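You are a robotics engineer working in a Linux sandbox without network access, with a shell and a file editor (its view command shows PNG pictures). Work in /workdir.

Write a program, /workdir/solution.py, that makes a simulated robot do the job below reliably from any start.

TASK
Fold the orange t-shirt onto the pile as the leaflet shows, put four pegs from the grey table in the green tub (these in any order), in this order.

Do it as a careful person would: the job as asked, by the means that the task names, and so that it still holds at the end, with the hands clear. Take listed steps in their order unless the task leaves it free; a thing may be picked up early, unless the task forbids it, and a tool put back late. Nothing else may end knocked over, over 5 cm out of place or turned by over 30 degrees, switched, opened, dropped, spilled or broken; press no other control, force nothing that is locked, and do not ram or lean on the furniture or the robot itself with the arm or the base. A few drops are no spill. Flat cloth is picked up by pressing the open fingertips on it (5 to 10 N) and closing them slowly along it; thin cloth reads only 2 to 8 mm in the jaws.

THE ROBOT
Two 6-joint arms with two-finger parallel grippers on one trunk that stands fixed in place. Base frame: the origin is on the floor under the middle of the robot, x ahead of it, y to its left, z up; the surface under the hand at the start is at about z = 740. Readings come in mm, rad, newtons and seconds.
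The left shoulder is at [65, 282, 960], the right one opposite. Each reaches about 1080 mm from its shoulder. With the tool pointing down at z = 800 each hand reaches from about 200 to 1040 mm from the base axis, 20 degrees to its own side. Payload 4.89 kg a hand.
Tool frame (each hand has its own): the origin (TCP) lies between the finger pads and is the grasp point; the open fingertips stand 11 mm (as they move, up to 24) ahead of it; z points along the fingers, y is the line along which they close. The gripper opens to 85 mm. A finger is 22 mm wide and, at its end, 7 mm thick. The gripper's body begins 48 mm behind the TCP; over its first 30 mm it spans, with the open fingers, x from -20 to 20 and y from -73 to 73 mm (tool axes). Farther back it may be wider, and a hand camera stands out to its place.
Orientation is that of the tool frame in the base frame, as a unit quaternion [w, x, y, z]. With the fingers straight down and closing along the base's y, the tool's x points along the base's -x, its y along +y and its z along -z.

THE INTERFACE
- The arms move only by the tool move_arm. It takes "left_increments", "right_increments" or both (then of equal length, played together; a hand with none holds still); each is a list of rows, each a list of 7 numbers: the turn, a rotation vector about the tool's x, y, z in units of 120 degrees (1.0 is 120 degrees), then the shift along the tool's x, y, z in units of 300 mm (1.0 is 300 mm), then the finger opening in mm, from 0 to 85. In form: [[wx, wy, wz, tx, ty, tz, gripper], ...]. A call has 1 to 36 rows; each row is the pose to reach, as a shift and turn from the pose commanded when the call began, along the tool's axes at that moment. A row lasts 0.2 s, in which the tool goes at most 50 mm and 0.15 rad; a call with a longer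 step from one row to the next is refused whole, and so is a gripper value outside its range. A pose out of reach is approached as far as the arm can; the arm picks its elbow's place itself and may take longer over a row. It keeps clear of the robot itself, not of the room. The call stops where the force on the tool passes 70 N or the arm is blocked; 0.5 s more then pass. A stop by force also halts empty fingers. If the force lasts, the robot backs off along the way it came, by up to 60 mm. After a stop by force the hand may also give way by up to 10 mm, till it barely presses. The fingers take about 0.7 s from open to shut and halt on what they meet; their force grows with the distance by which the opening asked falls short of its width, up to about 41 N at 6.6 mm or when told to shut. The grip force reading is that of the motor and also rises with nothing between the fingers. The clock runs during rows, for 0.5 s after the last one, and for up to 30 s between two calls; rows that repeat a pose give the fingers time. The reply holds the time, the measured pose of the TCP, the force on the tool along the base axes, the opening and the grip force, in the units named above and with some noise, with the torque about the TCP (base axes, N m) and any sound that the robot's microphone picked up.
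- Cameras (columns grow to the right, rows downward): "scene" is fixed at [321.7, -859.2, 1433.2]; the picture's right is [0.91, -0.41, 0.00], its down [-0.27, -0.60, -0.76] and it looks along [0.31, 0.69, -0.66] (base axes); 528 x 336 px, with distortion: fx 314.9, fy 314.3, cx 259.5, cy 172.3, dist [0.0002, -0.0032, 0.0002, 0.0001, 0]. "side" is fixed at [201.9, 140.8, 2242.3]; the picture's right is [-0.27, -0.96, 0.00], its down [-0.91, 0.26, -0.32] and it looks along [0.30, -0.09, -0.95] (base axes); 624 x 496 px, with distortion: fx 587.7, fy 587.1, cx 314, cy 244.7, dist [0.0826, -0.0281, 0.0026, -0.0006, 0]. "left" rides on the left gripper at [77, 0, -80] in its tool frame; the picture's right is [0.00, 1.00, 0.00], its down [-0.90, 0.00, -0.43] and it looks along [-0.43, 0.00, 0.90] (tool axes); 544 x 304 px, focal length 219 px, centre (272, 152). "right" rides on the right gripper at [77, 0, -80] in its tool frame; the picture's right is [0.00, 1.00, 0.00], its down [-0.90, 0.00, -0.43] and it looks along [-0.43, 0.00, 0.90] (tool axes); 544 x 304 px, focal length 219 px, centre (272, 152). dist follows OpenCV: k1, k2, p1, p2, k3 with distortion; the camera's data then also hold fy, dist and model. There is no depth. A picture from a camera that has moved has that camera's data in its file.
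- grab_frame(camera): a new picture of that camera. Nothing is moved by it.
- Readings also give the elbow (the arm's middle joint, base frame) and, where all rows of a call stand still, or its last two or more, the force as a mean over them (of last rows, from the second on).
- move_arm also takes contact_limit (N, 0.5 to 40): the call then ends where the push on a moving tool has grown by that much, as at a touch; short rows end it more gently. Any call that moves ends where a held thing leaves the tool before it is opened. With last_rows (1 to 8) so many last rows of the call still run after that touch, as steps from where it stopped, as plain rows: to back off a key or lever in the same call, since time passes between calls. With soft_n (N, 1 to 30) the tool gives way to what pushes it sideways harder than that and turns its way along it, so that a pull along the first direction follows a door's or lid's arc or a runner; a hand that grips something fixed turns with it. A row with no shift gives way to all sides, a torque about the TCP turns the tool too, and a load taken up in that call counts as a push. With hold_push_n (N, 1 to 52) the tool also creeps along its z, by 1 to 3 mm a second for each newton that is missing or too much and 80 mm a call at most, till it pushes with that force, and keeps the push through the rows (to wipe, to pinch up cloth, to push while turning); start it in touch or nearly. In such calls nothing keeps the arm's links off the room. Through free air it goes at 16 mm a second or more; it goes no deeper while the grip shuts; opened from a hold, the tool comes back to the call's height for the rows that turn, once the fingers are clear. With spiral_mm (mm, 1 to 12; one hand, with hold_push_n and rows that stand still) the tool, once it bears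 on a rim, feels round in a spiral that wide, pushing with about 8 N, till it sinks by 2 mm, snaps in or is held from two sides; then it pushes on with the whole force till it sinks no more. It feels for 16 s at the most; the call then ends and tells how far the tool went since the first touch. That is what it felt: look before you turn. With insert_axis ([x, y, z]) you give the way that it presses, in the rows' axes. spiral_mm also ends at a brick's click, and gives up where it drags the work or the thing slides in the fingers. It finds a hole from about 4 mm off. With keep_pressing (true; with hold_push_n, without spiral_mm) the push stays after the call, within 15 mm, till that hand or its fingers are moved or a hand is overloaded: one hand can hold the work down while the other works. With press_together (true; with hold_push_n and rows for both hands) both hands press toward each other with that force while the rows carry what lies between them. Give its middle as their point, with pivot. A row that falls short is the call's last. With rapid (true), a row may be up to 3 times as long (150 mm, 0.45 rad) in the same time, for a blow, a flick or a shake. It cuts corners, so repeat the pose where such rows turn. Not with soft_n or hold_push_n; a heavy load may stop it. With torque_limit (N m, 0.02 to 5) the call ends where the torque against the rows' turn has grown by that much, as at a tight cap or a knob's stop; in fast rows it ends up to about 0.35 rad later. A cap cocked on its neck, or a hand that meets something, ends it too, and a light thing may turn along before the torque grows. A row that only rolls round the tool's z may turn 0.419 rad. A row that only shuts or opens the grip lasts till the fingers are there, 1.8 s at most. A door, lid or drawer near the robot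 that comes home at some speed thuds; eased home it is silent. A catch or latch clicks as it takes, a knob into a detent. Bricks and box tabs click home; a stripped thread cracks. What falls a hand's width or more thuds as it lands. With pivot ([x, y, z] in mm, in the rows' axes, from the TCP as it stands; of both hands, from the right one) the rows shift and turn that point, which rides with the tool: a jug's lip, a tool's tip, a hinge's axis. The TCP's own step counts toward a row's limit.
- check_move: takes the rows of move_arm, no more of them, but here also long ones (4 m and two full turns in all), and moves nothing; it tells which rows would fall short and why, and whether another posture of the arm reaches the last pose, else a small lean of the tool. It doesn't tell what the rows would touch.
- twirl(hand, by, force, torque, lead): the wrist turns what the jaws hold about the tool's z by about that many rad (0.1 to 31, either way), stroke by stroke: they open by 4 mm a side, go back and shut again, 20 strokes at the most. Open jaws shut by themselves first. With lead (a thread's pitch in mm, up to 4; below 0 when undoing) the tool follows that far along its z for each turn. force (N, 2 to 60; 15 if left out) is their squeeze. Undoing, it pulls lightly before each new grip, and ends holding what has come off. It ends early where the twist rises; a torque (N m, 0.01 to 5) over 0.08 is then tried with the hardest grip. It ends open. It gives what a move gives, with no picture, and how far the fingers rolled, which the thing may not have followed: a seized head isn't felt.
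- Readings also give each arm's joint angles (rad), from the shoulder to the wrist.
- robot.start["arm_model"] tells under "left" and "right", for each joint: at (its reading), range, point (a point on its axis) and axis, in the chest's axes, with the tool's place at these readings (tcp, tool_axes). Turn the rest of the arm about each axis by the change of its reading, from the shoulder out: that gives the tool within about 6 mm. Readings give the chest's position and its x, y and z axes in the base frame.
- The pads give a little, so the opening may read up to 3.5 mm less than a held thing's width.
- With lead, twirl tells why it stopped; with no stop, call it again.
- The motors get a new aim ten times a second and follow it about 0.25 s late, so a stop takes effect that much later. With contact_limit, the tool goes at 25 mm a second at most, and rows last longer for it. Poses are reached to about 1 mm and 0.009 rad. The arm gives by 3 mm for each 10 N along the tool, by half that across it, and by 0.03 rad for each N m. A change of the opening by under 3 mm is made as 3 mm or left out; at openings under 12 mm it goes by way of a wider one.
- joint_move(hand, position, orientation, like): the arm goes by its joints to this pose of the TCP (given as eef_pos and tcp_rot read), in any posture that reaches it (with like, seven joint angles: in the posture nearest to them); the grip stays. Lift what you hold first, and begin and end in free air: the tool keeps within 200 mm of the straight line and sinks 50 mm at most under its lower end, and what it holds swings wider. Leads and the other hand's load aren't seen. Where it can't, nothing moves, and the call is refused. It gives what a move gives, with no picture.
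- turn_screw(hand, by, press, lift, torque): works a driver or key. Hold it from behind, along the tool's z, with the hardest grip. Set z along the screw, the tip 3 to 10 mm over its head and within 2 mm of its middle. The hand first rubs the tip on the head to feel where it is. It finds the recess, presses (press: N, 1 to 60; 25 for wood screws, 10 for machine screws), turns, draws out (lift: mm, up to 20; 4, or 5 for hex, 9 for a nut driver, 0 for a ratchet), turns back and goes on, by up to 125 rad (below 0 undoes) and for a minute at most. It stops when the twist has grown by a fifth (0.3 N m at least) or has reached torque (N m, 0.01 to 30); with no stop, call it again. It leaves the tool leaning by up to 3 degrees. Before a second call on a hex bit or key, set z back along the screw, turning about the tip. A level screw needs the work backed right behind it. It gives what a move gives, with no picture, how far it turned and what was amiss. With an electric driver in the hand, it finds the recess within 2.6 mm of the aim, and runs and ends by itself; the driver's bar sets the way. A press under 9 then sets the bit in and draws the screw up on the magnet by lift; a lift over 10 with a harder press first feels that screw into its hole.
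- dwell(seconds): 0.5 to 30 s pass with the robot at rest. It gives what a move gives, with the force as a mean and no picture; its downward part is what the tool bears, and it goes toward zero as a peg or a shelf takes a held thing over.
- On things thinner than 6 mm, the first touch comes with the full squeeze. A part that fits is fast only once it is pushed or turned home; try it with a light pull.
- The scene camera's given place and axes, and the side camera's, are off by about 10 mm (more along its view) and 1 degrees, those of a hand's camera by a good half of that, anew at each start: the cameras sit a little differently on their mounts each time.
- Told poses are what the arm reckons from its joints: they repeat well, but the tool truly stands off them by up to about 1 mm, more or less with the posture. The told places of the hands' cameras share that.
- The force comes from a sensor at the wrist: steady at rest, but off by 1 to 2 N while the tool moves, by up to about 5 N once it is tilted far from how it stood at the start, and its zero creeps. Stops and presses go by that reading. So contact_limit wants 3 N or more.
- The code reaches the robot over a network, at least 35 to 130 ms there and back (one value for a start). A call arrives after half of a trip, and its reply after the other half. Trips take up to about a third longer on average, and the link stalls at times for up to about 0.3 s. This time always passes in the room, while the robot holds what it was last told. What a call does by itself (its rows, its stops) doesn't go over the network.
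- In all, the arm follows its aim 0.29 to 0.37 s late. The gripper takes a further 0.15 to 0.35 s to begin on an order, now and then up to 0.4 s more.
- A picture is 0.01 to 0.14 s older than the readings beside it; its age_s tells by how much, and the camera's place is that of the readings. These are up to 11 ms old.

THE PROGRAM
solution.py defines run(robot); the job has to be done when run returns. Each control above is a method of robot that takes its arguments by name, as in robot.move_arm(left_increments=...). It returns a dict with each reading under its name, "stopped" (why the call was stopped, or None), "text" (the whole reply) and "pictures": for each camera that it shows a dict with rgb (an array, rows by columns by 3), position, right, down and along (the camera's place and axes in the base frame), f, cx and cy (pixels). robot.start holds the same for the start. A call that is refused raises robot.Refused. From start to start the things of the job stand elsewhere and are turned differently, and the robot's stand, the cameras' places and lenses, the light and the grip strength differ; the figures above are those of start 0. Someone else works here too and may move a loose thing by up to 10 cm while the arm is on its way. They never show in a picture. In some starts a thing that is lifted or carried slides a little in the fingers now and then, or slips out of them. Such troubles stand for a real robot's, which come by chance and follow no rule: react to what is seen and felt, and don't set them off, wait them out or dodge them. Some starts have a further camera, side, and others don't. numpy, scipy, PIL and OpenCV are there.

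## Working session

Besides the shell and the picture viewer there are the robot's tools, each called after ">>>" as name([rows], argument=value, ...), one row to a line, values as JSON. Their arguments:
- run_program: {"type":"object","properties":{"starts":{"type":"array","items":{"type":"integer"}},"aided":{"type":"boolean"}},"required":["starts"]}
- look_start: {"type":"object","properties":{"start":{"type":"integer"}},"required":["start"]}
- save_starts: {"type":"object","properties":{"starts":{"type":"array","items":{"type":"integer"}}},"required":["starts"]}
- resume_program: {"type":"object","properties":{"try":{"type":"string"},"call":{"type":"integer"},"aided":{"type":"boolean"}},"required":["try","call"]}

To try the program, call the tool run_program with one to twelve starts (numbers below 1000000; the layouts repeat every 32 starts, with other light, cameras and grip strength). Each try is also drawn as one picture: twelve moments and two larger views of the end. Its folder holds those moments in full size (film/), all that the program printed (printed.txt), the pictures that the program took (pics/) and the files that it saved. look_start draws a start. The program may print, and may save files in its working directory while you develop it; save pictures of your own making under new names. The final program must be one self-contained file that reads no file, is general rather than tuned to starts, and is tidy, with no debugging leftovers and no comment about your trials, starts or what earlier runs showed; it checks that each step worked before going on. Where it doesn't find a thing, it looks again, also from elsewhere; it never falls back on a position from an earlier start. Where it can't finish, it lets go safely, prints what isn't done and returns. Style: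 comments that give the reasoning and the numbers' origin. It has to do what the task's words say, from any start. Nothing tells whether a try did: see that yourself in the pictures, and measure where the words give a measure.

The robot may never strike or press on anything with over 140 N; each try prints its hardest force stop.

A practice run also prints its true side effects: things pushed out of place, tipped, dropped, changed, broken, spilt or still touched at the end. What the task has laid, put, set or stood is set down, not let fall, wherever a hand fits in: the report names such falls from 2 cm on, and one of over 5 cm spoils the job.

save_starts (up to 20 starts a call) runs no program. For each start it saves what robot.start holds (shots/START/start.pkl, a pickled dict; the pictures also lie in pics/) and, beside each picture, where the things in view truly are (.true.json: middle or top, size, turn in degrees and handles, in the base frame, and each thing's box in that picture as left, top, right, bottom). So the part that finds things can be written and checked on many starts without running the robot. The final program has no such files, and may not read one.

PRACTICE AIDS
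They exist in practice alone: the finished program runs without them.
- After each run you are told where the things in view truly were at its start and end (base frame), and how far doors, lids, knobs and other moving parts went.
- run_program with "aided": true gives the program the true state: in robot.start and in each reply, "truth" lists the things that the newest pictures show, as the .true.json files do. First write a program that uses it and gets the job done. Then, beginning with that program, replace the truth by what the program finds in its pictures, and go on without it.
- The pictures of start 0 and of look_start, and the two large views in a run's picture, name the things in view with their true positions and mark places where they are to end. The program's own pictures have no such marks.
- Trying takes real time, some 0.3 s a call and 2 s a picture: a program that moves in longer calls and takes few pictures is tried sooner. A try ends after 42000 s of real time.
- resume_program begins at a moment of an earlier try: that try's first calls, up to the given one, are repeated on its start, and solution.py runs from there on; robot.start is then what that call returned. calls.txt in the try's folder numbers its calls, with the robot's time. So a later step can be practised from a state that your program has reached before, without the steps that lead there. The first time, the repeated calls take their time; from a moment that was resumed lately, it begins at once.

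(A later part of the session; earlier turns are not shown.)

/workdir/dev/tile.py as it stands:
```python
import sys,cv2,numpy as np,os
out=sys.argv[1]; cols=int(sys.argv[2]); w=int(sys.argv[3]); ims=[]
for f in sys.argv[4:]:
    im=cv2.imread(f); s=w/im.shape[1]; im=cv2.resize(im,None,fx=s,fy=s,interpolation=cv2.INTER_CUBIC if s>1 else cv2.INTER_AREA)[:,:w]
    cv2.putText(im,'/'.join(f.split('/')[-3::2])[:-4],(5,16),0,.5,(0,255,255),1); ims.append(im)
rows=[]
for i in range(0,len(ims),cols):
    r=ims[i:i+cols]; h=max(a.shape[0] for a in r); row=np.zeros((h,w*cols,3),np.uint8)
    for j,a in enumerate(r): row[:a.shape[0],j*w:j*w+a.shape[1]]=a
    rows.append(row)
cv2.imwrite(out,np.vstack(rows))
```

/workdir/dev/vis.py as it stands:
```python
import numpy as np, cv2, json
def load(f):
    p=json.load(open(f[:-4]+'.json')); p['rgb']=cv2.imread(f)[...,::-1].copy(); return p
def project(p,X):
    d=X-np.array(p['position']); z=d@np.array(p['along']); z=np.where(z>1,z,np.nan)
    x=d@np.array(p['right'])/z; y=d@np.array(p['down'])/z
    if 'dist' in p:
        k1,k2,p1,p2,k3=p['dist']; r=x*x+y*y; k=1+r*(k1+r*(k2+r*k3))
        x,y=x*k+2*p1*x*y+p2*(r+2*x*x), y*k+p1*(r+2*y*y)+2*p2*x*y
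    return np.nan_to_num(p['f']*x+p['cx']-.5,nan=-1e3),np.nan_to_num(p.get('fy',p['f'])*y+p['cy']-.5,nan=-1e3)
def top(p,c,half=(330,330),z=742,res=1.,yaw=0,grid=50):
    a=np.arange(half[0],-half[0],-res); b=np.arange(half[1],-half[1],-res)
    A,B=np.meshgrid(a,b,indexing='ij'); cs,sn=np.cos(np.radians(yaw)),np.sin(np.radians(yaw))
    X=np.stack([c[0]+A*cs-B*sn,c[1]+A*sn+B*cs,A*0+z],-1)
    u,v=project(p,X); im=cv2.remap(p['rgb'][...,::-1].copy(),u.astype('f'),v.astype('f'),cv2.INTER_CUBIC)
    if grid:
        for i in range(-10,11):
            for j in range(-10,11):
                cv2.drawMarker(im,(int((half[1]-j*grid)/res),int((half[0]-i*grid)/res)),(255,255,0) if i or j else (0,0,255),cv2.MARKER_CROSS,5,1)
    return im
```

>>> run_program(starts=[1,2,3,6,8,13,17,19,25,20,29,22], aided=true)

```text
start 1: the program ran to its end; ended at 21 s after 14 calls; force stops 0; side effects: none; picture: runs/005_start1/film.png
truly, at the start (base frame, mm): orange t-shirt middle [521.0, -130.0, 742.0], its own corners (two of the hem, then the upper outer ends) [[281.0, 24.0, 742.0], [299.0, -308.0, 742.0], [649.0, -376.0, 743.0], [623.0, 128.0, 743.0]], the middle of its top edge [724.0, -119.0, 742.0], 100% lying open; peg middle [504.0, 470.0, 748.0], turned -23.0 degrees; green tub top [462.0, 285.0, 743.0], turned 52.0 degrees; peg middle [759.0, 192.0, 748.0], turned 170.0 degrees; peg middle [945.0, -542.0, 748.0], turned -14.0 degrees; peg middle [706.0, -484.0, 748.0], turned -162.0 degrees; green tub middle [462.0, 285.0, 767.0], turned 52.0 degrees; folded t-shirt middle [422.0, -546.0, 771.0], turned -81.0 degrees; folded t-shirt middle [424.0, -549.0, 750.0], turned -84.0 degrees
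truly, at the end (base frame, mm): orange t-shirt middle [524.0, -133.0, 743.0], its own corners (two of the hem, then the upper outer ends) [[699.0, 38.0, 754.0], [714.0, -282.0, 759.0], [420.0, -377.0, 751.0], [395.0, 104.0, 743.0]], the middle of its top edge [326.0, -144.0, 742.0], 96% lying open; peg middle [504.0, 470.0, 748.0], turned -23.0 degrees; green tub top [462.0, 285.0, 743.0], turned 52.0 degrees; peg middle [759.0, 192.0, 748.0], turned 170.0 degrees; peg middle [945.0, -542.0, 748.0], turned -14.0 degrees; peg middle [706.0, -484.0, 748.0], turned -162.0 degrees; folded t-shirt middle [422.0, -546.0, 771.0], turned -81.0 degrees; folded t-shirt middle [424.0, -549.0, 750.0], turned -84.0 degrees
1 (200, 30, 24, 4, 20, 0, 3)
[pinch] t=6.8 real=134.0 l:[306.6  -1.1 766.8] F[-0.4 -0.2  4.9] w3.8 g22.3 r:[ 321.5 -280.1  766.7] F[-0.6  0.4  7.5] w3.8 g22.6 
[lift] t=10.8 real=292.3 l:[ 264.2   -4.  1201.8] F[-0.1 -0.2 -0.8] w3.8 g22.9 r:[ 279.2 -282.7 1202.8] F[0.3 0.3 0. ] w3.8 g23.3 
[look] t=21.2 real=20.8 l:[ 480.1 -131.7 1121.7] F[0.6 0.7 0.2] w85.1 g0.1 r:[ 607.3 -478.2 1036.5] F[ 0.3  0.1 -0.6] w85.1 g0.0 
765.0 0.96

start 2: the program ran to its end; ended at 25 s after 14 calls; force stops 0; side effects: none; picture: runs/005_start2/film.png
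truly, at the start (base frame, mm): orange t-shirt middle [513.0, -2.0, 742.0], its own corners (two of the hem, then the upper outer ends) [[281.0, 164.0, 742.0], [282.0, -169.0, 742.0], [628.0, -254.0, 743.0], [627.0, 250.0, 743.0]], the middle of its top edge [716.0, -2.0, 742.0], 100% lying open; peg middle [659.0, -370.0, 748.0], turned 27.0 degrees; peg middle [754.0, 523.0, 748.0], turned 157.0 degrees; peg middle [942.0, 390.0, 748.0], turned 10.0 degrees; peg middle [663.0, -514.0, 748.0], turned 87.0 degrees; green tub middle [461.0, 428.0, 767.0], turned 17.0 degrees; folded t-shirt middle [420.0, -458.0, 771.0], turned -99.0 degrees; folded t-shirt middle [417.0, -472.0, 750.0], turned -102.0 degrees
truly, at the end (base frame, mm): orange t-shirt middle [518.0, -5.0, 742.0], its own corners (two of the hem, then the upper outer ends) [[287.0, 156.0, 742.0], [288.0, -171.0, 743.0], [635.0, -255.0, 742.0], [629.0, 249.0, 742.0]], the middle of its top edge [720.0, -2.0, 742.0], 100% lying open; peg middle [659.0, -370.0, 748.0], turned 27.0 degrees; green tub top [461.0, 428.0, 743.0], turned 17.0 degrees; peg middle [754.0, 523.0, 748.0], turned 157.0 degrees; peg middle [942.0, 390.0, 748.0], turned 10.0 degrees; peg middle [663.0, -514.0, 748.0], turned 87.0 degrees; folded t-shirt middle [420.0, -458.0, 771.0], turned -99.0 degrees; folded t-shirt middle [417.0, -472.0, 750.0], turned -102.0 degrees
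2 (330, 20, 17, 4, 20, 0, 2)
[pinch] t=10.6 real=276.7 l:[297.8 137.4 766. ] F[-0.6  1.   9.1] w0.0 g12.4 r:[ 298.3 -142.1  766.4] F[-0.5  0.5  5.1] w0.8 g0.1 
[lift] t=15.6 real=38.0 l:[ 260.6  137.8 1202.4] F[ 0.  -0.3  0.4] w0.0 g13.4 r:[ 262.3 -140.9 1203.1] F[ 0.9 -0.3  0.1] w0.8 g0.1 
[look] t=25.0 real=8.0 l:[ 469.9   -2.  1123.5] F[ 0.9  0.7 -0.4] w85.2 g0.0 r:[ 581.6 -352.4 1038.4] F[ 0.1  0.1 -0.6] w85.2 g0.2 
748.0 1.0

start 3: the program ran to its end; ended at 25 s after 14 calls; force stops 0; side effects: none; picture: runs/005_start3/film.png
truly, at the start (base frame, mm): orange t-shirt middle [644.0, 5.0, 742.0], its own corners (two of the hem, then the upper outer ends) [[404.0, 159.0, 742.0], [422.0, -173.0, 742.0], [772.0, -241.0, 743.0], [745.0, 263.0, 743.0]], the middle of its top edge [847.0, 16.0, 742.0], 100% lying open; peg middle [852.0, -422.0, 748.0], turned -173.0 degrees; green tub top [529.0, 382.0, 743.0], turned -109.0 degrees; peg middle [719.0, 437.0, 748.0], turned -140.0 degrees; peg middle [856.0, -342.0, 748.0], turned 127.0 degrees; peg middle [954.0, 420.0, 748.0], turned 95.0 degrees; green tub middle [529.0, 382.0, 767.0], turned -109.0 degrees; folded t-shirt middle [578.0, -411.0, 771.0], turned -92.0 degrees; folded t-shirt middle [576.0, -422.0, 750.0], turned -95.0 degrees
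truly, at the end (base frame, mm): orange t-shirt middle [648.0, -41.0, 746.0], its own corners (two of the hem, then the upper outer ends) [[900.0, 43.0, 753.0], [834.0, -241.0, 747.0], [491.0, -164.0, 758.0], [543.0, 138.0, 754.0]], the middle of its top edge [458.0, 1.0, 742.0], 87% lying open; peg middle [852.0, -422.0, 748.0], turned -173.0 degrees; green tub top [529.0, 382.0, 743.0], turned -109.0 degrees; peg middle [719.0, 437.0, 748.0], turned -140.0 degrees; peg middle [856.0, -342.0, 748.0], turned 127.0 degrees; peg middle [954.0, 420.0, 748.0], turned 95.0 degrees; folded t-shirt middle [578.0, -411.0, 771.0], turned -92.0 degrees; folded t-shirt middle [576.0, -422.0, 750.0], turned -95.0 degrees
3 (200, 24, 5, 4, 20, 0, 2)
[pinch] t=10.3 real=255.8 l:[411.6 132.7 765.8] F[2.2 0.2 7.4] w1.5 g37.6 r:[ 425.7 -146.4  766.1] F[ 1.8 -0.4  6.2] w1.5 g38.0 
[lift] t=14.3 real=100.7 l:[ 386.6  132.6 1202.4] F[ 0.7 -0.5 -0.8] w1.5 g37.9 r:[ 400.4 -148.  1202.7] F[ 0.6  0.  -0.6] w1.5 g37.7 
[look] t=24.5 real=39.2 l:[ 602.5    3.5 1121.8] F[ 0.2 -1.1 -1. ] w85.1 g0.0 r:[ 730.9 -341.4 1036.5] F[ 0.2  0.5 -0.8] w84.7 g0.0 
770.0 0.87

start 6: the program ran to its end; ended at 23 s after 14 calls; force stops 0; side effects: none; picture: runs/005_start6/film.png
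truly, at the start (base frame, mm): orange t-shirt middle [464.0, -46.0, 742.0], its own corners (two of the hem, then the upper outer ends) [[225.0, 110.0, 742.0], [240.0, -223.0, 742.0], [590.0, -293.0, 743.0], [567.0, 211.0, 743.0]], the middle of its top edge [667.0, -37.0, 742.0], 100% lying open; peg middle [654.0, 418.0, 748.0], turned 80.0 degrees; green tub top [398.0, 266.0, 743.0], turned -28.0 degrees; peg middle [937.0, -401.0, 748.0], turned -169.0 degrees; peg middle [938.0, 291.0, 748.0], turned -10.0 degrees; peg middle [795.0, -419.0, 748.0], turned -122.0 degrees; folded t-shirt middle [418.0, -466.0, 771.0], turned -82.0 degrees; folded t-shirt middle [420.0, -469.0, 750.0], turned -84.0 degrees; green tub middle [398.0, 266.0, 767.0], turned -28.0 degrees; leaflet middle [809.0, -69.0, 873.0], turned -89.0 degrees
truly, at the end (base frame, mm): orange t-shirt middle [469.0, -50.0, 744.0], its own corners (two of the hem, then the upper outer ends) [[686.0, 124.0, 742.0], [698.0, -193.0, 757.0], [361.0, -290.0, 750.0], [342.0, 167.0, 741.0]], the middle of its top edge [265.0, -60.0, 742.0], 98% lying open; peg middle [654.0, 418.0, 748.0], turned 80.0 degrees; green tub top [398.0, 266.0, 743.0], turned -28.0 degrees; peg middle [937.0, -401.0, 748.0], turned -169.0 degrees; peg middle [938.0, 291.0, 748.0], turned -10.0 degrees; peg middle [795.0, -419.0, 748.0], turned -122.0 degrees; folded t-shirt middle [418.0, -466.0, 771.0], turned -82.0 degrees; folded t-shirt middle [420.0, -469.0, 750.0], turned -84.0 degrees
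6 (330, 30, 9, 4, 20, 0, 2)
[pinch] t=6.0 real=91.6 l:[235.3  83.4 766. ] F[-0.1  1.5 13.5] w2.6 g35.9 r:[ 248.2 -196.3  766.1] F[1.3 0.3 5. ] w2.6 g35.6 
[lift] t=11.7 real=163.8 l:[ 208.3   82.1 1203.2] F[ 0.1 -0.2 -0.1] w2.6 g35.3 r:[ 219.8 -197.9 1202.9] F[ 0.2  0.4 -0.4] w2.6 g35.9 
[look] t=22.7 real=8.1 l:[ 422.5  -47.8 1122.4] F[-0.7 -0.7 -0.1] w84.8 g0.1 r:[ 548.4 -393.4 1036.4] F[ 0.3  0.1 -0.2] w85.1 g0.1 
765.0 0.98

start 8: the program ran to its end; ended at 23 s after 14 calls; force stops 0; side effects: none; picture: runs/005_start8/film.png
truly, at the start (base frame, mm): orange t-shirt middle [604.0, -5.0, 742.0], its own corners (two of the hem, then the upper outer ends) [[364.0, 150.0, 742.0], [381.0, -183.0, 742.0], [731.0, -251.0, 743.0], [706.0, 253.0, 743.0]], the middle of its top edge [807.0, 5.0, 742.0], 100% lying open; peg middle [932.0, -349.0, 748.0], turned -156.0 degrees; green tub top [497.0, 339.0, 743.0], turned -161.0 degrees; peg middle [1030.0, 251.0, 748.0], turned -153.0 degrees; peg middle [833.0, -508.0, 748.0], turned -121.0 degrees; peg middle [806.0, 350.0, 748.0], turned -86.0 degrees; green tub middle [497.0, 339.0, 767.0], turned -161.0 degrees; folded t-shirt middle [536.0, -444.0, 771.0], turned -98.0 degrees; folded t-shirt middle [533.0, -458.0, 750.0], turned -101.0 degrees
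truly, at the end (base frame, mm): orange t-shirt middle [554.0, -136.0, 757.0], its own corners (two of the hem, then the upper outer ends) [[578.0, -190.0, 741.0], [793.0, -165.0, 742.0], [499.0, -107.0, 749.0], [492.0, -17.0, 741.0]], the middle of its top edge [502.0, -214.0, 742.0], 34% lying open; peg middle [932.0, -349.0, 748.0], turned -156.0 degrees; green tub top [497.0, 339.0, 743.0], turned -161.0 degrees; peg middle [1030.0, 251.0, 748.0], turned -153.0 degrees; peg middle [833.0, -508.0, 748.0], turned -121.0 degrees; peg middle [806.0, 350.0, 748.0], turned -86.0 degrees; folded t-shirt middle [536.0, -444.0, 771.0], turned -98.0 degrees; folded t-shirt middle [533.0, -458.0, 750.0], turned -101.0 degrees
8 (200, 24, 5, 'v', 30, 0, 2)
[pinch] t=5.8 real=119.9 l:[370.6 123.5 765.8] F[1.2 0.5 6.8] w0.0 g21.3 r:[ 384.8 -155.3  766.6] F[0.1 1.7 7.1] w1.7 g25.5 
[lift] t=10.8 real=158.2 l:[ 346.2  121.8 1202.5] F[0.9 0.4 0.3] w0.0 g20.8 r:[ 360.7 -158.  1203.4] F[ 0.3 -0.3 -0.6] w1.7 g25.8 
[look] t=22.8 real=10.3 l:[ 560.9   -5.9 1123.7] F[ 0.4  1.  -0.2] w85.2 g0.2 r:[ 690.3 -350.8 1037.8] F[-1.1  0.7  0.2] w85.2 g0.1 
785.0 0.34

start 13: the program ran to its end; ended at 22 s after 14 calls; force stops 0; side effects: none; picture: runs/005_start13/film.png
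truly, at the start (base frame, mm): orange t-shirt middle [571.0, 20.0, 742.0], its own corners (two of the hem, then the upper outer ends) [[331.0, 174.0, 742.0], [349.0, -158.0, 742.0], [699.0, -226.0, 743.0], [673.0, 278.0, 743.0]], the middle of its top edge [774.0, 31.0, 742.0], 100% lying open; peg middle [981.0, -454.0, 748.0], turned -80.0 degrees; green tub top [436.0, 488.0, 743.0], turned 0.0 degrees; peg middle [735.0, -471.0, 748.0], turned -120.0 degrees; peg middle [920.0, 512.0, 748.0], turned 15.0 degrees; peg middle [659.0, 381.0, 748.0], turned -31.0 degrees; folded t-shirt middle [534.0, -349.0, 771.0], turned -85.0 degrees; folded t-shirt middle [536.0, -355.0, 750.0], turned -88.0 degrees; green tub middle [436.0, 488.0, 767.0], turned 0.0 degrees
truly, at the end (base frame, mm): orange t-shirt middle [550.0, -37.0, 745.0], its own corners (two of the hem, then the upper outer ends) [[654.0, 62.0, 757.0], [718.0, -226.0, 764.0], [447.0, -220.0, 747.0], [509.0, 226.0, 743.0]], the middle of its top edge [358.0, 10.0, 742.0], 87% lying open; peg middle [981.0, -454.0, 748.0], turned -80.0 degrees; green tub top [436.0, 488.0, 743.0], turned 0.0 degrees; peg middle [735.0, -471.0, 748.0], turned -120.0 degrees; peg middle [920.0, 512.0, 748.0], turned 15.0 degrees; peg middle [659.0, 381.0, 748.0], turned -31.0 degrees; folded t-shirt middle [534.0, -349.0, 771.0], turned -85.0 degrees; folded t-shirt middle [536.0, -355.0, 750.0], turned -88.0 degrees
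13 (330, 24, 5, None, 30, 0, 1)
[pinch] t=5.4 real=66.0 l:[338.6 147.8 765.8] F[ 0.6 -0.8  8.7] w1.6 g29.0 r:[ 352.8 -132.1  766.2] F[1.1 0.8 6.5] w1.6 g28.6 
[lift] t=11.1 real=169.1 l:[ 316.2  145.4 1202.4] F[ 0.   0.2 -0.1] w1.6 g29.3 r:[ 328.1 -132.  1202.5] F[-0.7  0.2  0. ] w1.6 g28.2 
[look] t=22.2 real=48.1 l:[ 530.2   17.3 1120.6] F[ 0.7  0.1 -0.3] w85.2 g0.1 r:[ 658.2 -325.9 1036.7] F[ 0.1  0.2 -0.1] w85.2 g0.0 
768.0 0.87

start 17: the program ran to its end; ended at 19 s after 14 calls; force stops 0; side effects: none; picture: runs/005_start17/film.png
truly, at the start (base frame, mm): orange t-shirt middle [621.0, -30.0, 742.0], its own corners (two of the hem, then the upper outer ends) [[381.0, 124.0, 742.0], [399.0, -208.0, 742.0], [749.0, -276.0, 743.0], [723.0, 228.0, 743.0]], the middle of its top edge [824.0, -19.0, 742.0], 100% lying open; peg middle [896.0, 503.0, 748.0], turned -82.0 degrees; green tub top [575.0, 357.0, 743.0], turned 171.0 degrees; peg middle [928.0, -461.0, 748.0], turned 31.0 degrees; peg middle [668.0, -590.0, 748.0], turned -43.0 degrees; peg middle [706.0, 455.0, 748.0], turned 101.0 degrees; green tub middle [575.0, 357.0, 767.0], turned 171.0 degrees; folded t-shirt middle [548.0, -411.0, 771.0], turned -86.0 degrees; folded t-shirt middle [549.0, -418.0, 750.0], turned -89.0 degrees
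truly, at the end (base frame, mm): orange t-shirt middle [418.0, 98.0, 758.0], its own corners (two of the hem, then the upper outer ends) [[423.0, 178.0, 763.0], [382.0, 105.0, 798.0], [420.0, -64.0, 744.0], [334.0, 91.0, 758.0]], the middle of its top edge [417.0, 158.0, 742.0], 28% lying open; peg middle [896.0, 503.0, 748.0], turned -82.0 degrees; green tub top [575.0, 357.0, 743.0], turned 171.0 degrees; peg middle [928.0, -461.0, 748.0], turned 31.0 degrees; peg middle [668.0, -590.0, 748.0], turned -43.0 degrees; peg middle [706.0, 455.0, 748.0], turned 101.0 degrees; folded t-shirt middle [548.0, -411.0, 771.0], turned -86.0 degrees; folded t-shirt middle [549.0, -418.0, 750.0], turned -89.0 degrees
17 (0, 20, 17, 2, 16, 0, 1)
[pinch] t=6.1 real=103.5 l:[399.9  98.6 766.5] F[-1.2  0.9  6.7] w0.9 g40.4 r:[ 414.2 -180.5  766.2] F[0.7 0.9 6.7] w0.0 g32.9 
[lift] t=9.2 real=106.4 l:[ 363.1   96.  1202.4] F[-0.1 -0.1 -0.6] w0.3 g40.8 r:[ 378.5 -182.7 1202.5] F[ 0.1  0.3 -0.4] w0.0 g33.2 
[lay] t=11.0 real=52.0 l:[ 504.3  104.3 1051.2] F[-0.2 -0.6  0.5] w0.0 g32.7 r:[ 519.8 -175.7 1049.6] F[-0.3  0.1  0.5] w0.0 g32.8 stopped in row 5 (left hand): the held thing left the tool; the commanded pose is now the measured one
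      ['stopped in row 5 (left hand): the held thing left the tool; the commanded pose is now the measured one']
[look] t=18.8 real=8.8 l:[ 578.7  -32.1 1125.5] F[ 0.2 -0.6 -0.3] w84.9 g0.0 r:[ 708.3 -376.4 1038.9] F[ 0.4 -0.1 -0.6] w84.9 g0.0 
811.0 0.28

start 19: the program ran to its end; ended at 20 s after 14 calls; force stops 0; side effects: none; picture: runs/005_start19/film.png
truly, at the start (base frame, mm): orange t-shirt middle [603.0, 28.0, 742.0], its own corners (two of the hem, then the upper outer ends) [[365.0, 185.0, 742.0], [379.0, -148.0, 742.0], [728.0, -219.0, 743.0], [707.0, 285.0, 743.0]], the middle of its top edge [806.0, 37.0, 742.0], 100% lying open; peg middle [514.0, -556.0, 748.0], turned -49.0 degrees; green tub top [498.0, 394.0, 743.0], turned -125.0 degrees; peg middle [970.0, -511.0, 748.0], turned 8.0 degrees; peg middle [982.0, 395.0, 748.0], turned 135.0 degrees; peg middle [747.0, 420.0, 748.0], turned 161.0 degrees; folded t-shirt middle [568.0, -348.0, 771.0], turned -85.0 degrees; folded t-shirt middle [570.0, -353.0, 750.0], turned -88.0 degrees; green tub middle [498.0, 394.0, 767.0], turned -125.0 degrees
truly, at the end (base frame, mm): orange t-shirt middle [607.0, 32.0, 744.0], its own corners (two of the hem, then the upper outer ends) [[820.0, 191.0, 759.0], [817.0, -104.0, 755.0], [494.0, -210.0, 748.0], [487.0, 272.0, 745.0]], the middle of its top edge [412.0, 25.0, 750.0], 100% lying open; peg middle [514.0, -556.0, 748.0], turned -49.0 degrees; green tub top [498.0, 394.0, 743.0], turned -125.0 degrees; peg middle [970.0, -511.0, 748.0], turned 8.0 degrees; peg middle [982.0, 395.0, 748.0], turned 135.0 degrees; peg middle [747.0, 420.0, 748.0], turned 161.0 degrees; folded t-shirt middle [568.0, -348.0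, 771.0], turned -85.0 degrees; folded t-shirt middle [570.0, -353.0, 750.0], turned -88.0 degrees; leaflet middle [988.0, -96.0, 873.0], turned -77.0 degrees
19 (200, 30, 9, 2, 16, 0, 1)
[pinch] t=5.7 real=78.2 l:[376.  158.3 765.4] F[1.1 0.6 7.8] w2.3 g27.3 r:[ 388.1 -120.7  765.9] F[1.3 0.3 6.9] w2.3 g28.1 
[lift] t=9.8 real=167.6 l:[ 346.   157.6 1202.2] F[ 0.5 -0.6 -0.4] w2.3 g27.8 r:[ 358.3 -122.3 1202.1] F[ 0.2  0.2 -0.5] w2.3 g27.9 
[look] t=20.0 real=18.0 l:[ 560.2   26.5 1122.5] F[ 0.5  0.1 -0.3] w85.1 g0.0 r:[ 686.6 -318.7 1036.4] F[-0.2  0.3 -0.1] w85.1 g0.0 
764.0 1.0

start 25: the program ran to its end; ended at 26 s after 14 calls; force stops 0; side effects: none; picture: runs/005_start25/film.png
truly, at the start (base frame, mm): orange t-shirt middle [519.0, 101.0, 742.0], its own corners (two of the hem, then the upper outer ends) [[287.0, 267.0, 742.0], [288.0, -66.0, 742.0], [635.0, -151.0, 743.0], [633.0, 354.0, 743.0]], the middle of its top edge [722.0, 102.0, 742.0], 100% lying open; peg middle [780.0, -234.0, 748.0], turned 121.0 degrees; green tub top [413.0, 579.0, 743.0], turned -139.0 degrees; peg middle [631.0, 466.0, 748.0], turned -34.0 degrees; peg middle [888.0, 523.0, 748.0], turned 144.0 degrees; peg middle [565.0, -552.0, 748.0], turned -5.0 degrees; green tub middle [413.0, 579.0, 767.0], turned -139.0 degrees; folded t-shirt middle [479.0, -364.0, 771.0], turned -78.0 degrees; folded t-shirt middle [482.0, -366.0, 750.0], turned -81.0 degrees; leaflet middle [888.0, 109.0, 873.0], turned -77.0 degrees
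truly, at the end (base frame, mm): orange t-shirt middle [522.0, 100.0, 743.0], its own corners (two of the hem, then the upper outer ends) [[705.0, 267.0, 753.0], [707.0, -57.0, 757.0], [409.0, -146.0, 744.0], [405.0, 346.0, 744.0]], the middle of its top edge [321.0, 98.0, 742.0], 99% lying open; peg middle [780.0, -234.0, 748.0], turned 121.0 degrees; green tub top [413.0, 579.0, 743.0], turned -139.0 degrees; peg middle [631.0, 466.0, 748.0], turned -34.0 degrees; peg middle [888.0, 523.0, 748.0], turned 144.0 degrees; peg middle [565.0, -552.0, 748.0], turned -5.0 degrees; folded t-shirt middle [479.0, -364.0, 771.0], turned -78.0 degrees; folded t-shirt middle [482.0, -366.0, 750.0], turned -81.0 degrees
25 (330, 30, 24, 2, 16, 0, 2)
[pinch] t=10.8 real=284.1 l:[310.9 240.1 766.8] F[0.5 1.  7.1] w5.3 g2.8 r:[312.  -39.1 766.2] F[-1.6 -2.1 11.9] w4.8 g6.0 
[lift] t=15.8 real=119.8 l:[ 267.6  240.7 1202.9] F[ 0.3 -0.2 -0.6] w5.3 g2.5 r:[ 266.6  -39.2 1202.8] F[ 0.5  0.1 -0.1] w4.8 g6.1 
[look] t=26.3 real=9.4 l:[ 477.6  101.8 1123.5] F[ 0.6  0.1 -0.5] w84.8 g0.0 r:[ 587.6 -248.9 1038.4] F[ 0.5  0.3 -0.3] w85.1 g0.0 
763.0 0.99

start 20: the program ran to its end; ended at 26 s after 14 calls; force stops 0; side effects: none; picture: runs/005_start20/film.png
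truly, at the start (base frame, mm): orange t-shirt middle [604.0, 66.0, 742.0], its own corners (two of the hem, then the upper outer ends) [[363.0, 219.0, 742.0], [383.0, -113.0, 742.0], [733.0, -179.0, 743.0], [704.0, 325.0, 743.0]], the middle of its top edge [807.0, 78.0, 742.0], 100% lying open; peg middle [947.0, 353.0, 748.0], turned -160.0 degrees; green tub top [571.0, 537.0, 743.0], turned 123.0 degrees; peg middle [934.0, -404.0, 748.0], turned -176.0 degrees; peg middle [483.0, -502.0, 748.0], turned -63.0 degrees; peg middle [819.0, 423.0, 748.0], turned 109.0 degrees; folded t-shirt middle [531.0, -287.0, 771.0], turned -80.0 degrees; folded t-shirt middle [533.0, -289.0, 750.0], turned -82.0 degrees; green tub middle [571.0, 537.0, 767.0], turned 123.0 degrees
truly, at the end (base frame, mm): orange t-shirt middle [651.0, 67.0, 742.0], its own corners (two of the hem, then the upper outer ends) [[411.0, 214.0, 743.0], [432.0, -111.0, 744.0], [783.0, -175.0, 742.0], [748.0, 326.0, 742.0]], the middle of its top edge [853.0, 82.0, 742.0], 100% lying open; peg middle [947.0, 353.0, 748.0], turned -160.0 degrees; green tub top [571.0, 537.0, 743.0], turned 123.0 degrees; peg middle [934.0, -404.0, 748.0], turned -176.0 degrees; peg middle [483.0, -502.0, 748.0], turned -63.0 degrees; peg middle [819.0, 423.0, 748.0], turned 109.0 degrees; folded t-shirt middle [531.0, -287.0, 771.0], turned -80.0 degrees; folded t-shirt middle [533.0, -289.0, 750.0], turned -82.0 degrees
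20 (200, 20, 17, 3, 20, 18, 2)
[pinch] t=11.0 real=274.8 l:[381.8 193.3 766.2] F[ 0.7 -0.3  7.5] w0.0 g17.8 r:[398.4 -85.  766.2] F[-0.8 -1.1  6.3] w0.0 g7.6 
[lift] t=15.2 real=33.5 l:[ 345.5  192.1 1203.1] F[ 0.1 -0.1  0.2] w0.0 g17.6 r:[ 361.2  -87.2 1203.2] F[ 0.4 -0.2  0.2] w0.0 g6.8 
[look] t=25.5 real=7.8 l:[ 562.6   65.5 1123.7] F[ 0.4 -0.2 -1. ] w85.1 g0.0 r:[ 692.8 -277.9 1037.7] F[-0.4  0.   0. ] w85.1 g0.1 
748.0 1.0

start 29: the program ran to its end; ended at 26 s after 14 calls; force stops 0; side effects: none; picture: runs/005_start29/film.png
truly, at the start (base frame, mm): orange t-shirt middle [571.0, -30.0, 742.0], its own corners (two of the hem, then the upper outer ends) [[331.0, 124.0, 742.0], [349.0, -208.0, 742.0], [699.0, -276.0, 743.0], [673.0, 228.0, 743.0]], the middle of its top edge [774.0, -19.0, 742.0], 100% lying open; peg middle [1005.0, -284.0, 748.0], turned -30.0 degrees; peg middle [794.0, 354.0, 748.0], turned -105.0 degrees; peg middle [904.0, -404.0, 748.0], turned -83.0 degrees; peg middle [670.0, 269.0, 748.0], turned -165.0 degrees; green tub middle [408.0, 333.0, 767.0], turned -11.0 degrees; folded t-shirt middle [569.0, -429.0, 771.0], turned -83.0 degrees; folded t-shirt middle [571.0, -433.0, 750.0], turned -85.0 degrees
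truly, at the end (base frame, mm): orange t-shirt middle [583.0, -84.0, 744.0], its own corners (two of the hem, then the upper outer ends) [[777.0, 4.0, 790.0], [760.0, -289.0, 751.0], [426.0, -292.0, 744.0], [542.0, 173.0, 754.0]], the middle of its top edge [388.0, -32.0, 745.0], 95% lying open; peg middle [1005.0, -284.0, 748.0], turned -30.0 degrees; green tub top [408.0, 333.0, 743.0], turned -11.0 degrees; peg middle [794.0, 354.0, 748.0], turned -105.0 degrees; peg middle [904.0, -404.0, 748.0], turned -83.0 degrees; peg middle [670.0, 269.0, 748.0], turned -165.0 degrees; folded t-shirt middle [569.0, -429.0, 771.0], turned -83.0 degrees; folded t-shirt middle [571.0, -433.0, 750.0], turned -85.0 degrees
29 (330, 20, 3, 3, 16, 0, 2)
[pinch] t=10.3 real=275.1 l:[336.   98.  766.1] F[-0.5 -1.1  6.3] w2.3 g4.8 r:[ 351.7 -181.   766. ] F[1.4 0.3 7. ] w2.3 g3.6 
[lift] t=15.2 real=112.2 l:[ 314.4   95.4 1201.9] F[ 0.2 -0.7 -0.9] w2.1 g3.8 r:[ 329.  -182.7 1201.8] F[ 0.  -0.4 -0.5] w2.1 g3.1 
[look] t=25.4 real=36.4 l:[ 531.1  -32.3 1121.8] F[-0.4  0.1  0. ] w85.1 g0.0 r:[ 658.7 -375.9 1040. ] F[ 0.3 -0.1 -0.6] w84.9 g0.0 
790.0 0.95

start 22: the program ran to its end; ended at 25 s after 14 calls; force stops 0; side effects: none; picture: runs/005_start22/film.png
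truly, at the start (base frame, mm): orange t-shirt middle [631.0, -15.0, 742.0], its own corners (two of the hem, then the upper outer ends) [[406.0, 160.0, 742.0], [393.0, -172.0, 742.0], [736.0, -272.0, 743.0], [756.0, 232.0, 743.0]], the middle of its top edge [834.0, -24.0, 742.0], 100% lying open; peg middle [984.0, 402.0, 748.0], turned 64.0 degrees; green tub top [570.0, 336.0, 743.0], turned 173.0 degrees; peg middle [764.0, -449.0, 748.0], turned -151.0 degrees; peg middle [572.0, -621.0, 748.0], turned -163.0 degrees; peg middle [791.0, 468.0, 748.0], turned -40.0 degrees; green tub middle [570.0, 336.0, 767.0], turned 173.0 degrees; folded t-shirt middle [535.0, -427.0, 771.0], turned -74.0 degrees; folded t-shirt middle [537.0, -429.0, 750.0], turned -77.0 degrees
truly, at the end (base frame, mm): orange t-shirt middle [622.0, -67.0, 744.0], its own corners (two of the hem, then the upper outer ends) [[880.0, 5.0, 749.0], [786.0, -287.0, 752.0], [490.0, -261.0, 744.0], [534.0, 130.0, 755.0]], the middle of its top edge [428.0, -9.0, 745.0], 94% lying open; peg middle [984.0, 402.0, 748.0], turned 64.0 degrees; green tub top [570.0, 336.0, 743.0], turned 173.0 degrees; peg middle [764.0, -449.0, 748.0], turned -151.0 degrees; peg middle [572.0, -621.0, 748.0], turned -163.0 degrees; peg middle [791.0, 468.0, 748.0], turned -40.0 degrees; folded t-shirt middle [535.0, -427.0, 771.0], turned -74.0 degrees; folded t-shirt middle [537.0, -429.0, 750.0], turned -77.0 degrees
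22 (100, 24, 5, 3, 40, 0, 2)
[pinch] t=10.6 real=281.5 l:[410.8 133.7 766. ] F[ 0.9 -0.9  5.9] w2.0 g6.3 r:[ 399.2 -146.   765.9] F[1.3 1.4 6.5] w2.4 g4.2 
[lift] t=14.5 real=95.2 l:[ 385.3  134.9 1202.4] F[0.6 0.2 0. ] w2.0 g5.2 r:[ 375.2 -144.9 1202.3] F[ 0.3 -0.2 -0.7] w1.5 g39.7 
[look] t=24.9 real=28.6 l:[ 588.6  -12.5 1123.2] F[-0.1  0.6 -0.2] w85.1 g0.0 r:[ 685.5 -367.9 1036.4] F[0.2 0.1 0.1] w85.1 g0.0 
768.0 0.94
```

```bash
cd /workdir; cat > dev/tops.py <<'E'
import sys,glob,os; sys.path.insert(0,'dev')
from vis import *
# usage: tops.py out run idx(-1 last left pic) starts...
out,run,idx=sys.argv[1],sys.argv[2],int(sys.argv[3]); ims=[]
for s in sys.argv[4:]:
    f=sorted(glob.glob(f'runs/{run}_start{s}/pics/*_left.png'))[idx]; p=load(f)
    c=np.array(p['position']); im=top(p,(c[0]+100,c[1]),(270,300),res=1.3,grid=0)
    cv2.putText(im,s,(5,20),0,.7,(0,255,255),2); ims.append(im)
while len(ims)%4: ims.append(ims[0]*0)
cv2.imwrite(out,np.vstack([np.hstack(ims[i:i+4]) for i in range(0,len(ims),4)]))
E
python3 dev/tops.py /tmp/a.png 005 -1 1 6 19 25 3 13 22 29; ls runs/005_start1/pics/*.png | xargs -n1 basename | tr '\n' ' '
```

```text
000_left.png 000_right.png 000_scene.png 000_side.png 004_left.png 005_right.png 007_side.png 008_scene.png 010_left.png 013_left.png 014_right.png 016_left.png 
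```

View /tmp/a.png

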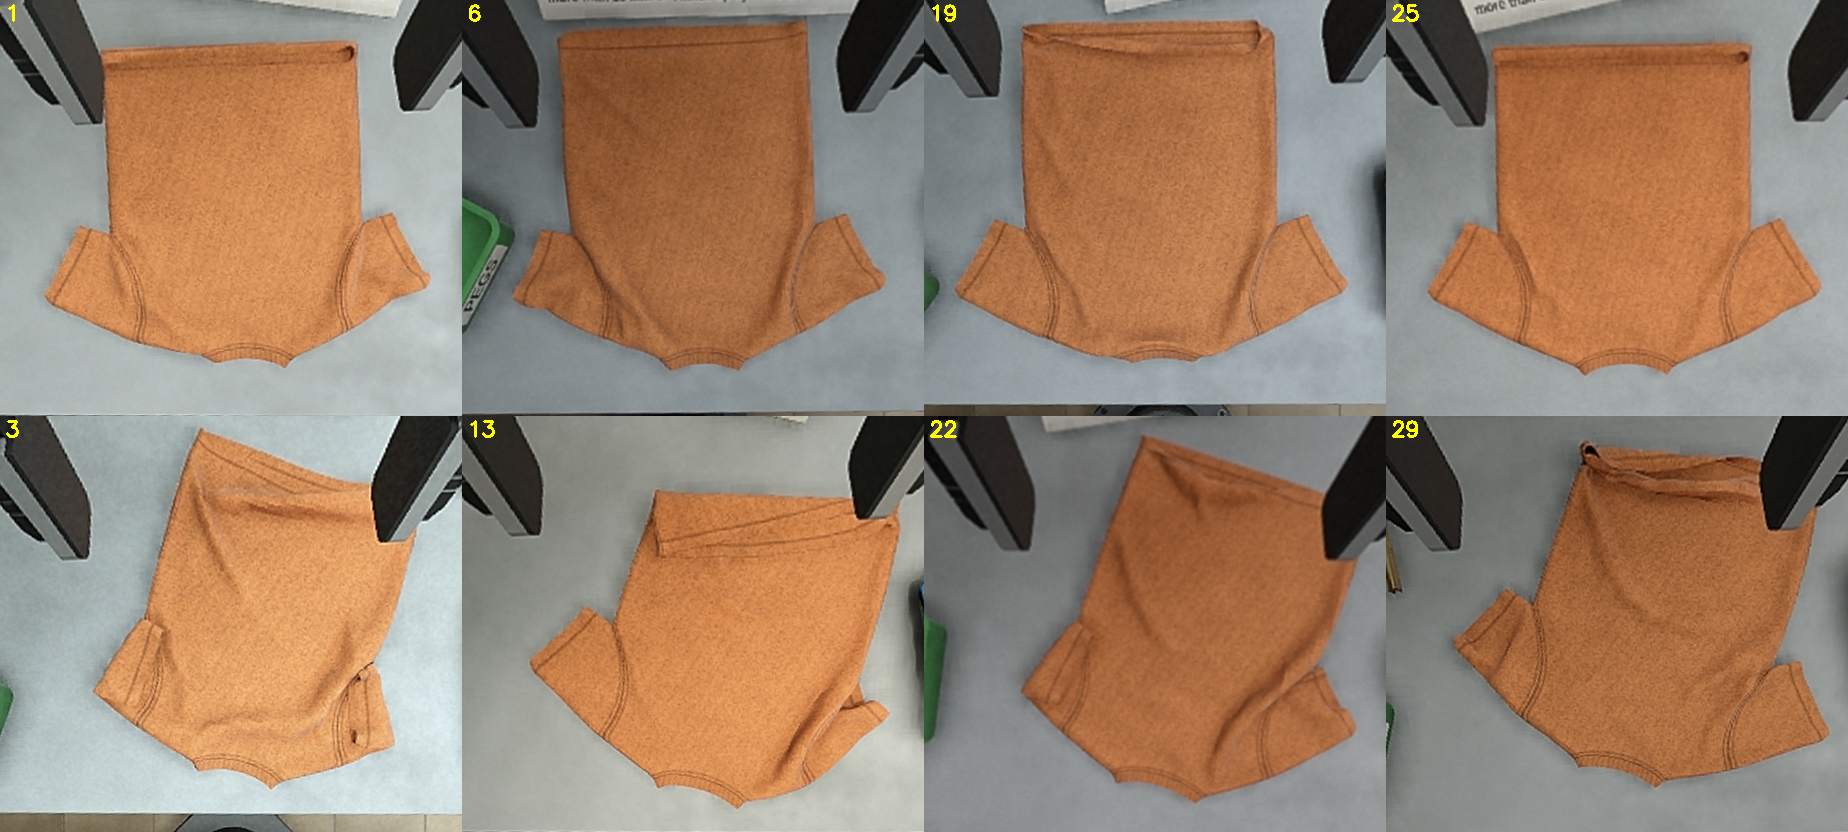

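```bash
cd /workdir; L=""; for s in 1 6 19 3 22; do P=runs/005_start$s/pics; L="$L $P/004_left.png $P/010_left.png $P/013_left.png $P/014_right.png"; done; python3 dev/tile.py /tmp/a.png 4 480 $L
```

```text
[ WARN:0@0.052] global loadsave.cpp:275 findDecoder imread_('runs/005_start6/pics/010_left.png'): can't open/read file: check file path/integrity
Traceback (most recent call last):
  File "/workdir/dev/tile.py", line 4, in <module>
    im=cv2.imread(f); s=w/im.shape[1]; im=cv2.resize(im,None,fx=s,fy=s,interpolation=cv2.INTER_CUBIC if s>1 else cv2.INTER_AREA)[:,:w]
                          ^^^^^^^^
AttributeError: 'NoneType' object has no attribute 'shape'
```

View /tmp/a.png

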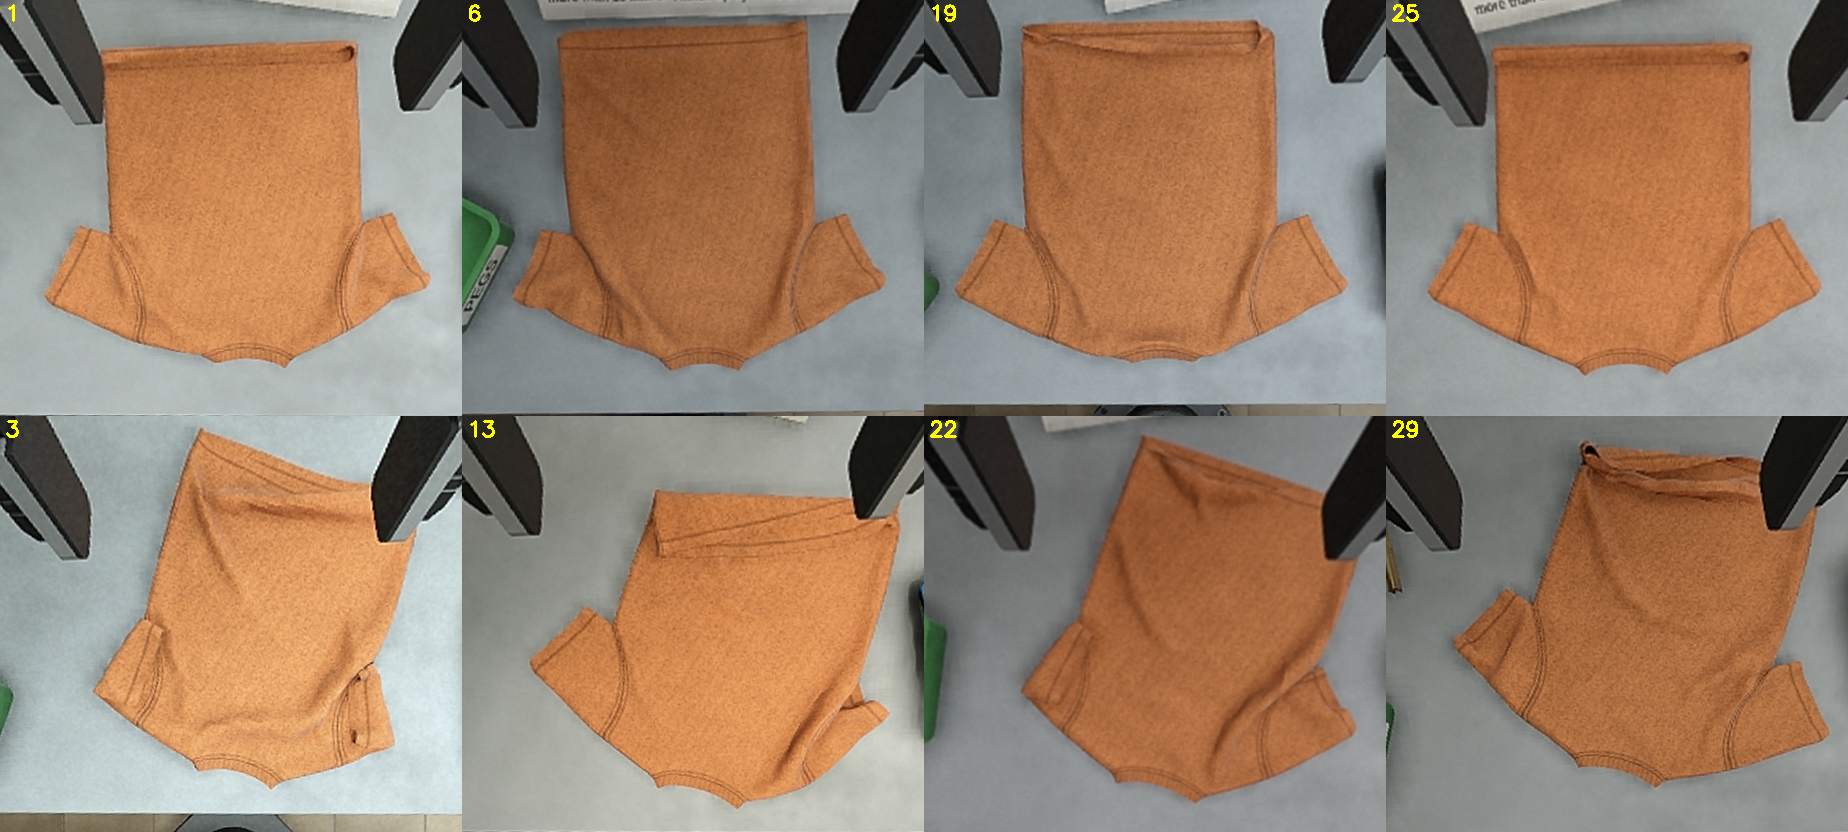

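```bash
cd /workdir; L=""; for s in 1 6 19 3 22; do f=($(ls runs/005_start$s/pics/*.png)); L="$L ${f[4]} ${f[8]} ${f[9]} ${f[10]}"; done; python3 dev/tile.py /tmp/a.png 4 480 $L
```

```text
(no output)
```

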